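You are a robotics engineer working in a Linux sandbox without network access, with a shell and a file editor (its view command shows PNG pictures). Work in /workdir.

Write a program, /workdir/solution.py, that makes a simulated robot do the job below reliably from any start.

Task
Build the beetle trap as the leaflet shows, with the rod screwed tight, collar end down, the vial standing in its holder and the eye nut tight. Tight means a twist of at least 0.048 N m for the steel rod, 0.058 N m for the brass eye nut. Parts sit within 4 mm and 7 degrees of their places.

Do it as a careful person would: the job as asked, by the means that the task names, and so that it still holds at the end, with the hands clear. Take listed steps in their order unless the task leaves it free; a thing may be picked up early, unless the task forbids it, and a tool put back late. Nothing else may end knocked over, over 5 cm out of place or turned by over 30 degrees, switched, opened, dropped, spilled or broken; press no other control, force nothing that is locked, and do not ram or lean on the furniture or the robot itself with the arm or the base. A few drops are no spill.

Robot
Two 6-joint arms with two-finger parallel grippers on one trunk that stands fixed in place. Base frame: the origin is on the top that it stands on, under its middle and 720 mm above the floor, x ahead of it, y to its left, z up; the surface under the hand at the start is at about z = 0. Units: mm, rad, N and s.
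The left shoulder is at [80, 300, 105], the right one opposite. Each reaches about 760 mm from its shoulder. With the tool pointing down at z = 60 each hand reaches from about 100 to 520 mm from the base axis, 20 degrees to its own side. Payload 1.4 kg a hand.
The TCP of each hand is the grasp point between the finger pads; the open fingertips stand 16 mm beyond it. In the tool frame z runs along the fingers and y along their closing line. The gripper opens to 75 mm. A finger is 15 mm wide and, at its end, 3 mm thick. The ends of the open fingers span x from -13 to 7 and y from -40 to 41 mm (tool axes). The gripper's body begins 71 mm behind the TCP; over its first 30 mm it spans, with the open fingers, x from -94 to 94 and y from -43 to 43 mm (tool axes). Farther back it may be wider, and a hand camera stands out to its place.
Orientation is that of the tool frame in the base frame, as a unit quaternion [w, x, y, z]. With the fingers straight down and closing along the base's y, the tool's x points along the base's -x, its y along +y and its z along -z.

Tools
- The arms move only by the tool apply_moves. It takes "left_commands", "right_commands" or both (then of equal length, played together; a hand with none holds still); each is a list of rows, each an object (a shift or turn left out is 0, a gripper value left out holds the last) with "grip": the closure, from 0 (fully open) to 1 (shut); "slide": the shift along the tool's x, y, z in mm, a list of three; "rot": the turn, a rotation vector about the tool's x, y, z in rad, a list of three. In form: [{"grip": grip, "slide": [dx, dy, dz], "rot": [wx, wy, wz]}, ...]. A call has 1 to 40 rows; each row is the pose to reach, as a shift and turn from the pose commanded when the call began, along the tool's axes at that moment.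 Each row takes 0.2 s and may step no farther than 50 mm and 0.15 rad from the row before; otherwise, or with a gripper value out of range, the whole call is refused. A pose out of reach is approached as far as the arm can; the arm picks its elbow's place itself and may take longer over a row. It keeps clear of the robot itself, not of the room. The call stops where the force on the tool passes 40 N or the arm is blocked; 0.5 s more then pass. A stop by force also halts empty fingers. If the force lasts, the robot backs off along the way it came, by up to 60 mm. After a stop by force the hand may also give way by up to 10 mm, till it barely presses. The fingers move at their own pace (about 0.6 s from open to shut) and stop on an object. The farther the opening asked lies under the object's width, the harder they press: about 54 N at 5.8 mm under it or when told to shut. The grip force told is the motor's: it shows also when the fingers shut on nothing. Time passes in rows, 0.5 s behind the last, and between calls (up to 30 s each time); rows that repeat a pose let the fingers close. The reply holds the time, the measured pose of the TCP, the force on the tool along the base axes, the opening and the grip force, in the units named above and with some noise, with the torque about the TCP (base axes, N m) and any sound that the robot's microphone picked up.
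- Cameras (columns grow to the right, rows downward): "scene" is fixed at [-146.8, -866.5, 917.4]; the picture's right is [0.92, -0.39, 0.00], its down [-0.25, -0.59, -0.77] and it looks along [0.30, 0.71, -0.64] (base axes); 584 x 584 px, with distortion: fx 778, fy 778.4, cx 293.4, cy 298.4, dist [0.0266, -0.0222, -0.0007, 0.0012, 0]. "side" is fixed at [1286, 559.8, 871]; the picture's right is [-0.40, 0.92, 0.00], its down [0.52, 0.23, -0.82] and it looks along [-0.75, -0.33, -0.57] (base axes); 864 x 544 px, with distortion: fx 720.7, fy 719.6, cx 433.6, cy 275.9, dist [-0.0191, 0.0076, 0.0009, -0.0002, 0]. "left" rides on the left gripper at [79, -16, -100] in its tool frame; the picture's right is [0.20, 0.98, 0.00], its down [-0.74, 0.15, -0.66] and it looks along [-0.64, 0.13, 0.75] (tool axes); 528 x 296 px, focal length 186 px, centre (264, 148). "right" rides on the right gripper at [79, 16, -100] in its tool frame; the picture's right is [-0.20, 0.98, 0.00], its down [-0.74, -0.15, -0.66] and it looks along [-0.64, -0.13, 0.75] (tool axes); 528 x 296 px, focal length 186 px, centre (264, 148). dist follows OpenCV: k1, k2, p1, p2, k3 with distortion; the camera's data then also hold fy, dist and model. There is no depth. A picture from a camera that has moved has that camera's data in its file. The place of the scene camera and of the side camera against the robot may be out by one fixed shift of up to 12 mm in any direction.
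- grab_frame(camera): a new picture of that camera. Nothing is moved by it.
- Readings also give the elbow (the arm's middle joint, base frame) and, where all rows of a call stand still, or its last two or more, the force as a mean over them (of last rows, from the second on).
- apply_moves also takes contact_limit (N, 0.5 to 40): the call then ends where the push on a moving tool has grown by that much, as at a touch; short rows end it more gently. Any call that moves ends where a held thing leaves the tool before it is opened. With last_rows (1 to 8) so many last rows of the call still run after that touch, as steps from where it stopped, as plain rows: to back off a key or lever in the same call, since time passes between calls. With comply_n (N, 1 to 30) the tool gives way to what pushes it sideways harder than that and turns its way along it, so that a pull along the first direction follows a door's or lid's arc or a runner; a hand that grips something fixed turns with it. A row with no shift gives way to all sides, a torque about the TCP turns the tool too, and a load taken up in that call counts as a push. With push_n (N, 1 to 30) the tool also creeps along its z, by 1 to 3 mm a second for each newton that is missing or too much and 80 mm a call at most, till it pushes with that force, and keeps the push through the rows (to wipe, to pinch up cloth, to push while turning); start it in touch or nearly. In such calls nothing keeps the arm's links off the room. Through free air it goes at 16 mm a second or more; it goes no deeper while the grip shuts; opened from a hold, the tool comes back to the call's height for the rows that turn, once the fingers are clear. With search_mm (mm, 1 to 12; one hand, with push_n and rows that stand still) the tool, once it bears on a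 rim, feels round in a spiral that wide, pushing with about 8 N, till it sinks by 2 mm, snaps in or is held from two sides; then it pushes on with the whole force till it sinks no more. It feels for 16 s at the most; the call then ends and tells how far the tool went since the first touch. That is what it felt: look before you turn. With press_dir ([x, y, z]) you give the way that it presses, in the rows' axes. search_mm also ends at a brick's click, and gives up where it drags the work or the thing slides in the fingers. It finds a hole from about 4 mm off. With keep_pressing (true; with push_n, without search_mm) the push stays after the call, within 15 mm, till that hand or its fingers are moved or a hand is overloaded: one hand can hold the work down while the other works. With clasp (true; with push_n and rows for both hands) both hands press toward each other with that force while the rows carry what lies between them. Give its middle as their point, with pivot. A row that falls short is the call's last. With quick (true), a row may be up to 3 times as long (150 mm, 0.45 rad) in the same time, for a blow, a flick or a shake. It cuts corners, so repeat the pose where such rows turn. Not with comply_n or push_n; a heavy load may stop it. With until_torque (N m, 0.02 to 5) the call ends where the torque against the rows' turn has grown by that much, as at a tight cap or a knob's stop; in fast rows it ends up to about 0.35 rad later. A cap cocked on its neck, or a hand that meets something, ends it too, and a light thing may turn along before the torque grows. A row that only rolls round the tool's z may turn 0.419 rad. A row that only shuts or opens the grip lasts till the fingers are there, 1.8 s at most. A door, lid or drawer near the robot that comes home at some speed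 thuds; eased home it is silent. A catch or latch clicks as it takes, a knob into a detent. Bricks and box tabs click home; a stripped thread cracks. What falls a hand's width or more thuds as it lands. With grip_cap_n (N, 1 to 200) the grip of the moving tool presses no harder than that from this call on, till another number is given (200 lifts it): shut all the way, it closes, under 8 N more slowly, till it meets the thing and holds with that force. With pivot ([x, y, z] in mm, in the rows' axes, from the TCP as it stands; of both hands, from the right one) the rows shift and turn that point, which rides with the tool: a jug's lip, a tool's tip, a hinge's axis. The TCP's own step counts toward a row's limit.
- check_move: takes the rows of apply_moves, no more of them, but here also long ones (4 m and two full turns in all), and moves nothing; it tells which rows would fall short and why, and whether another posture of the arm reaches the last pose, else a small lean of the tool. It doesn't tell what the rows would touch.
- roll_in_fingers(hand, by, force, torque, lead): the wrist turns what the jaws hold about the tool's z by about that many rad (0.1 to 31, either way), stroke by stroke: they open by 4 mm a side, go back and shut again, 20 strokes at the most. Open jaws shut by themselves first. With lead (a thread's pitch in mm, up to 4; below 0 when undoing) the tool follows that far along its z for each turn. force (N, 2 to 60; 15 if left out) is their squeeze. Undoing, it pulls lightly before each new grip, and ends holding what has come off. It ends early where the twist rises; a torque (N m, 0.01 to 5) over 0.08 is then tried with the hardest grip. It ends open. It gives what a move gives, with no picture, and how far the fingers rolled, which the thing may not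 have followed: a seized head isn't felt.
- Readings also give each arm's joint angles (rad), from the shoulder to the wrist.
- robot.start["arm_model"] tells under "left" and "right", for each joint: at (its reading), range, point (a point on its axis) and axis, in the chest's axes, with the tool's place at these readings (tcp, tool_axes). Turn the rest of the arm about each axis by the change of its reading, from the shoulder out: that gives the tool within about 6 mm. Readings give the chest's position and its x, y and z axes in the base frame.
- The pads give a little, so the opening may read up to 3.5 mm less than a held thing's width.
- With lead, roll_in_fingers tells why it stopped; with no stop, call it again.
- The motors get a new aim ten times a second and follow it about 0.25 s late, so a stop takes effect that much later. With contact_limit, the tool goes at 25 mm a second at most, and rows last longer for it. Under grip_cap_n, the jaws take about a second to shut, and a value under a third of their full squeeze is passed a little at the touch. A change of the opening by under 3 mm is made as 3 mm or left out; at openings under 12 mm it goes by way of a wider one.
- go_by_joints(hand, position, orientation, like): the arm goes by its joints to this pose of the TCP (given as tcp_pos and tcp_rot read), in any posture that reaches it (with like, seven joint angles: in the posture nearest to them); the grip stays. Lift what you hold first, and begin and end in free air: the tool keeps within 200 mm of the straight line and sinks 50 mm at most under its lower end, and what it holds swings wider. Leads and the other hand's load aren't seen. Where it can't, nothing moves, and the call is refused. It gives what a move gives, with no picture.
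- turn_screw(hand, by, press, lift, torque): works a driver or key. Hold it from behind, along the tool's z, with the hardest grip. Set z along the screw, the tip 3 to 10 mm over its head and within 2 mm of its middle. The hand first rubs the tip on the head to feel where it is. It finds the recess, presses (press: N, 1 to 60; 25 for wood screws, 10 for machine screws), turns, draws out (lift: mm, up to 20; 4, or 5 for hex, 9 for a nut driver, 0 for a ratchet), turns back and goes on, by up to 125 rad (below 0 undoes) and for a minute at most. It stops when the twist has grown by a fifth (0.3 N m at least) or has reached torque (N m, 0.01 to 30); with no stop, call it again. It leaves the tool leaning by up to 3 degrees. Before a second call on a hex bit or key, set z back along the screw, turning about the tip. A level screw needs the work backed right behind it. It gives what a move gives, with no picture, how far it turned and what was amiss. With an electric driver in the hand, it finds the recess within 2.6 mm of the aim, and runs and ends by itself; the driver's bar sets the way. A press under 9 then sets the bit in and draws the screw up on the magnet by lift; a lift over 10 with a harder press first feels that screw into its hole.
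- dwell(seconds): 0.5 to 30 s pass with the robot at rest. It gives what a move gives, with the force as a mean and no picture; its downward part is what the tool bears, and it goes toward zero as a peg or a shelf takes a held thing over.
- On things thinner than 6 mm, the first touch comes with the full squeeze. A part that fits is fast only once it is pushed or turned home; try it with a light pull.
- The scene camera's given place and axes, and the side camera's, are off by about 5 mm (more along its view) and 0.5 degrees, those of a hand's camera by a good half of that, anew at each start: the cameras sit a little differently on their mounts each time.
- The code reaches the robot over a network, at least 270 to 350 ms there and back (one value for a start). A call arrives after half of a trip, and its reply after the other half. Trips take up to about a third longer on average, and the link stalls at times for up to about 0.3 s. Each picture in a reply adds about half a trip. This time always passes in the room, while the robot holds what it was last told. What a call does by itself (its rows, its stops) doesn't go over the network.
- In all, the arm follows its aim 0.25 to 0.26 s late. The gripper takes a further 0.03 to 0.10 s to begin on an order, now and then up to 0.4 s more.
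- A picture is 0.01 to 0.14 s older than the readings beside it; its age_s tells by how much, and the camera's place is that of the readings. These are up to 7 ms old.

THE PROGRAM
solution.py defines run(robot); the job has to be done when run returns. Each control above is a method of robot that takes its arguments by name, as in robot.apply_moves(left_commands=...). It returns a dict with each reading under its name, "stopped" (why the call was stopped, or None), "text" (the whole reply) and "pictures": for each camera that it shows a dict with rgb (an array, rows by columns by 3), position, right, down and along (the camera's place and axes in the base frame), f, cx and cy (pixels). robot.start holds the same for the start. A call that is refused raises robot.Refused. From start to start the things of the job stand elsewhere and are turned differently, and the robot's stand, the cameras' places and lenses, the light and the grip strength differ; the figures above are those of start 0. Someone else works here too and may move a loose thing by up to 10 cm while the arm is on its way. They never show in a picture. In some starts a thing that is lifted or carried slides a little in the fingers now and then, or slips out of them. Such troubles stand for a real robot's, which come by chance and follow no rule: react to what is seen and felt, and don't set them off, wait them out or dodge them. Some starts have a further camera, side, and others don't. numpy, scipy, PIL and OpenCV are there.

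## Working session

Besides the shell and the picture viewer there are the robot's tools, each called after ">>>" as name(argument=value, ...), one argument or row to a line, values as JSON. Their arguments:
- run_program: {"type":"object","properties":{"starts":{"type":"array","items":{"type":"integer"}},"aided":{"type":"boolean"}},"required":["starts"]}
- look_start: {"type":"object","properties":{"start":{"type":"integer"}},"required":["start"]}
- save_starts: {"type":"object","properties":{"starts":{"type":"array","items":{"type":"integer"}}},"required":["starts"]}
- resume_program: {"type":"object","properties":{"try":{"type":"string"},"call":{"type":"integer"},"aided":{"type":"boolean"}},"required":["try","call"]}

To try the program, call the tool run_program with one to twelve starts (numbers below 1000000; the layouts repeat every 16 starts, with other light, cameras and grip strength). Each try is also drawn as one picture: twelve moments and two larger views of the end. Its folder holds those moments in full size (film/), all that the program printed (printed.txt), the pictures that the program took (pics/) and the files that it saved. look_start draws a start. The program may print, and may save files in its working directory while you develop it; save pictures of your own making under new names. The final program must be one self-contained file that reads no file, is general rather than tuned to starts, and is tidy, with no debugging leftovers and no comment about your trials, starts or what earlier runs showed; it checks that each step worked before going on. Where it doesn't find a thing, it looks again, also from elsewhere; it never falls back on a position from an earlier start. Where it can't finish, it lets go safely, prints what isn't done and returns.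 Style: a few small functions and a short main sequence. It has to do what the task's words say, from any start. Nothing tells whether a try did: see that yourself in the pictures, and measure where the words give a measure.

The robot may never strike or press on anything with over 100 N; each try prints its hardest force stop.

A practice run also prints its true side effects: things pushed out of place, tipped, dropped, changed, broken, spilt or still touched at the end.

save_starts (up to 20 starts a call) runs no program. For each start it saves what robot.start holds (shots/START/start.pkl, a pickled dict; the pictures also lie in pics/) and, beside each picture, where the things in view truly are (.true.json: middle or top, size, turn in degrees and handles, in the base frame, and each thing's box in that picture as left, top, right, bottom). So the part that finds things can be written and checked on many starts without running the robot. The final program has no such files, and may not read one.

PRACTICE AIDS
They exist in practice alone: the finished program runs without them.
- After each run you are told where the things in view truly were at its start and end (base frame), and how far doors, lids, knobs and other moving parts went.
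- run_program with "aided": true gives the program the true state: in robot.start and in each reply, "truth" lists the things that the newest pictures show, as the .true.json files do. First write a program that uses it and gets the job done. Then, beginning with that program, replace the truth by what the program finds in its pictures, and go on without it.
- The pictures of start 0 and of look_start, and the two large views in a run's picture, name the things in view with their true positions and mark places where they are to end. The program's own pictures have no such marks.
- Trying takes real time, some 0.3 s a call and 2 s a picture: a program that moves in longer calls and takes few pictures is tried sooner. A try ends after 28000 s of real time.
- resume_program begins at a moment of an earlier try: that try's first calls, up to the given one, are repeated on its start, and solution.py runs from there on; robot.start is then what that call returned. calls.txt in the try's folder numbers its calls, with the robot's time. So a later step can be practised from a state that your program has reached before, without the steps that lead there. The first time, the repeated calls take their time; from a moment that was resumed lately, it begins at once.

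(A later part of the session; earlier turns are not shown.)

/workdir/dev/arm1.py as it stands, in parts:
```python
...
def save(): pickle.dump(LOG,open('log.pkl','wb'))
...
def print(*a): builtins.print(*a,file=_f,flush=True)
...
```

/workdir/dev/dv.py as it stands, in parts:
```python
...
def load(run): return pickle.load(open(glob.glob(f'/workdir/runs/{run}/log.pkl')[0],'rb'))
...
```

View /tmp/c103.png

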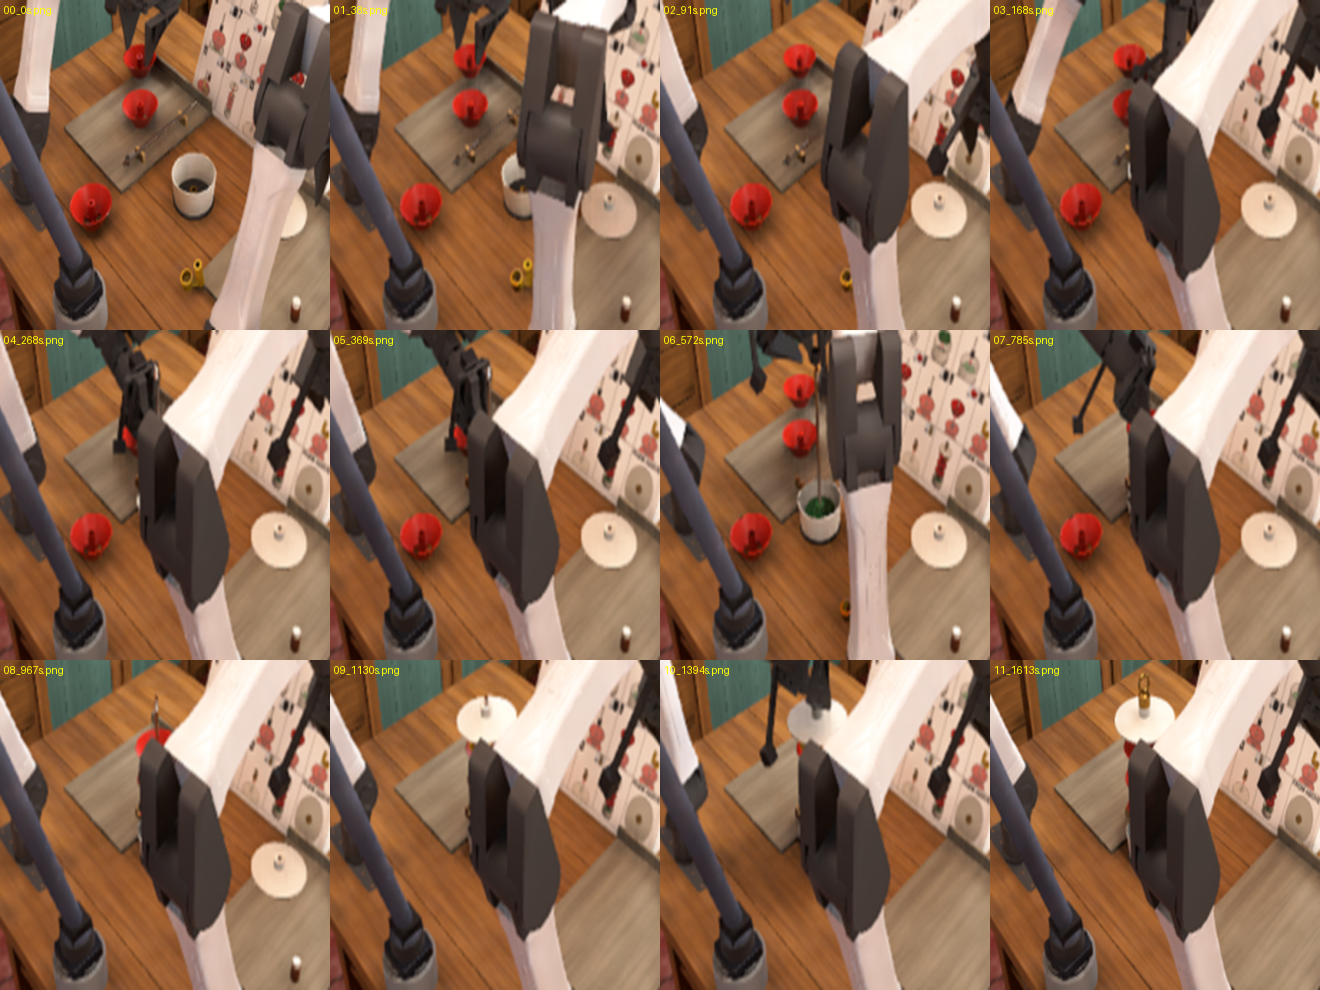

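```bash
cd /workdir && sed -n '60,125p' runs/033_start103/calls.txt | awk '{printf "%s:%s %s | ", $1,$2,$4}'; echo; cat runs/033_start103/pics/076_left.json; echo; ./py - <<'E'
from PIL import Image, ImageDraw
import json, numpy as np, glob
d='runs/033_start103/pics/'
names=['059_left','067_left','072_left','076_left','079_left','081_left','083_left','086_left','088_left','091_left','093_left','095_left','101_left','113_right','116_right']
W=Image.new('RGB',(3*440,5*247))
for i,n in enumerate(names):
    im=Image.open(d+n+'.png').convert('RGB'); c=json.load(open(d+n+'.json'))
    dr=ImageDraw.Draw(im)
    try:
        p=np.array([273,79,25.])-np.array(c['position'])
        z=p@np.array(c['along'])
        u=c['cx']+c['f']*(p@np.array(c['right']))/z; v=c['cy']+c['f']*(p@np.array(c['down']))/z
        if z>0: dr.ellipse((u-5,v-5,u+5,v+5),outline=(0,255,255),width=2)
        print(n,np.round(c['position']))
    except Exception as e: print(n,e)
    dr.text((4,4),n,fill=(255,255,0))
    W.paste(im.resize((440,247)),((i%3)*440,(i//3)*247))
W.save('/tmp/h103.png')
E
```

```text
60:126.6 apply_moves | 61:126.9 grab_frame | 62:130.3 apply_moves | 63:130.6 grab_frame | 64:133.4 apply_moves | 65:133.8 grab_frame | 66:136.3 apply_moves | 67:136.6 grab_frame | 68:141.9 apply_moves | 69:142.3 grab_frame | 70:145.5 apply_moves | 71:145.9 grab_frame | 72:149.8 apply_moves | 73:150.2 grab_frame | 74:152.5 apply_moves | 75:152.8 grab_frame | 76:155.6 apply_moves | 77:155.9 grab_frame | 78:158.7 apply_moves | 79:159.2 check_move | 80:160.8 apply_moves | 81:163.4 apply_moves | 82:163.8 grab_frame | 83:165.5 apply_moves | 84:166.8 apply_moves | 85:167.8 apply_moves | 86:169.5 apply_moves | 87:171.3 apply_moves | 88:175.9 apply_moves | 89:177.5 apply_moves | 90:178.5 apply_moves | 91:182.4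 apply_moves | 92:182.7 grab_frame | 93:187.7 apply_moves | 94:188.0 grab_frame | 95:189.8 apply_moves | 96:190.9 apply_moves | 97:195.7 apply_moves | 98:196.1 grab_frame | 99:200.8 apply_moves | 100:201.2 grab_frame | 101:203.0 apply_moves | 102:205.2 apply_moves | 103:206.7 apply_moves | 104:207.9 apply_moves | 105:209.3 apply_moves | 106:212.1 apply_moves | 107:214.2 apply_moves | 108:216.3 apply_moves | 109:219.9 apply_moves | 110:226.2 apply_moves | 111:226.5 grab_frame | 112:228.0 apply_moves | 113:231.9 apply_moves | 114:233.8 apply_moves | 115:238.8 apply_moves | 116:239.9 apply_moves | 117:241.3 apply_moves | 118:245.2 apply_moves | 119:246.6 apply_moves | 120:250.5 apply_moves | 121:251.5 apply_moves | 122:252.8 apply_moves | 123:256.6 apply_moves | 124:257.9 apply_moves | 125:261.8 apply_moves | 
{"position": [296.4, 135.5, 160.7], "right": [0.8841, 0.4231, -0.1986], "down": [0.3719, -0.3793, 0.8472], "along": [0.2832, -0.8229, -0.4927], "f": 186.4, "cx": 264.0, "cy": 148.0, "age_s": 0.048}
059_left [118.  82. 250.]
067_left [326. 181. 224.]
072_left [225. 283. 272.]
076_left [296. 136. 161.]
079_left [231.  49. 176.]
081_left [276. 154. 201.]
083_left [214.  73. 220.]
086_left [247. 199. 163.]
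088_left [186. 109. 176.]
091_left [350. 200. 186.]
093_left [214. 270. 176.]
095_left [169. 178. 185.]
101_left [323. 158. 192.]
113_right [158.  35. 138.]
116_right [300. -44. 136.]
```

View /tmp/h103.png

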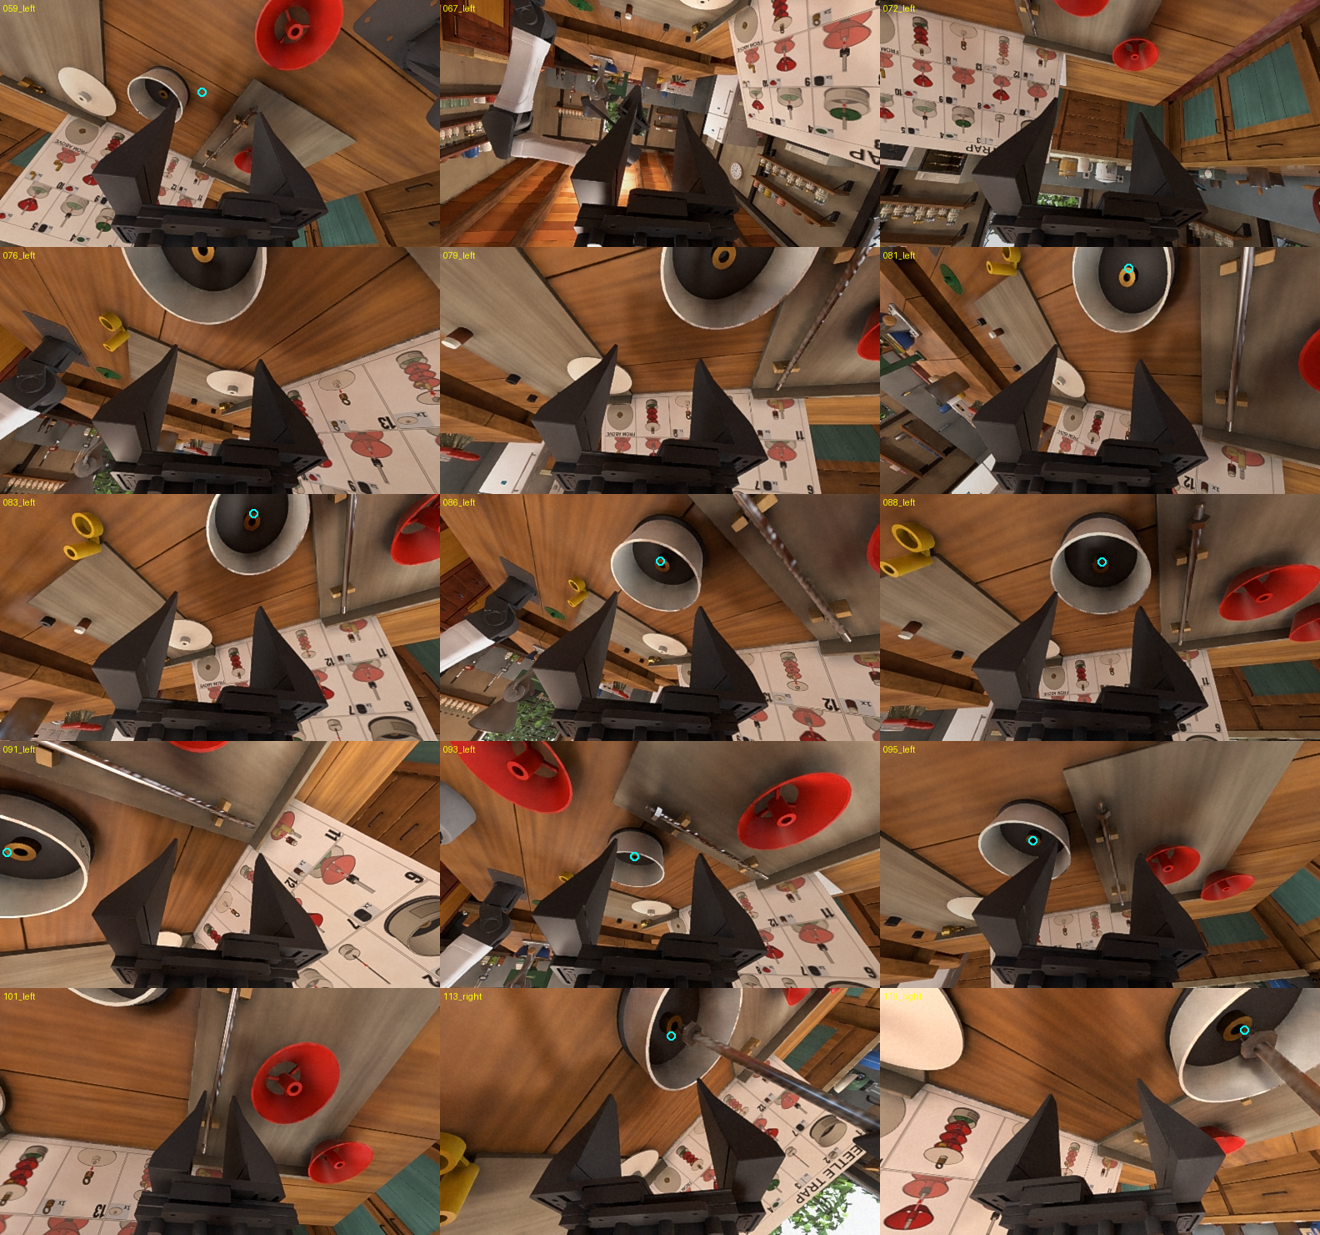

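```bash
cd /workdir && cmp solution.py runs/033_start111/solution.py && echo "identical to the tested version" && ./py -m py_compile solution.py && echo compiles && grep -nE "^(import|from) " solution.py
```

```text
identical to the tested version
compiles
7:import itertools
8:from copy import copy
9:from dataclasses import dataclass
10:from functools import cached_property
12:import cv2
13:import numpy as np
14:from numpy.linalg import inv, norm
15:from scipy import ndimage, sparse
16:from scipy.spatial.distance import cdist
17:from scipy.spatial.transform import Rotation
```

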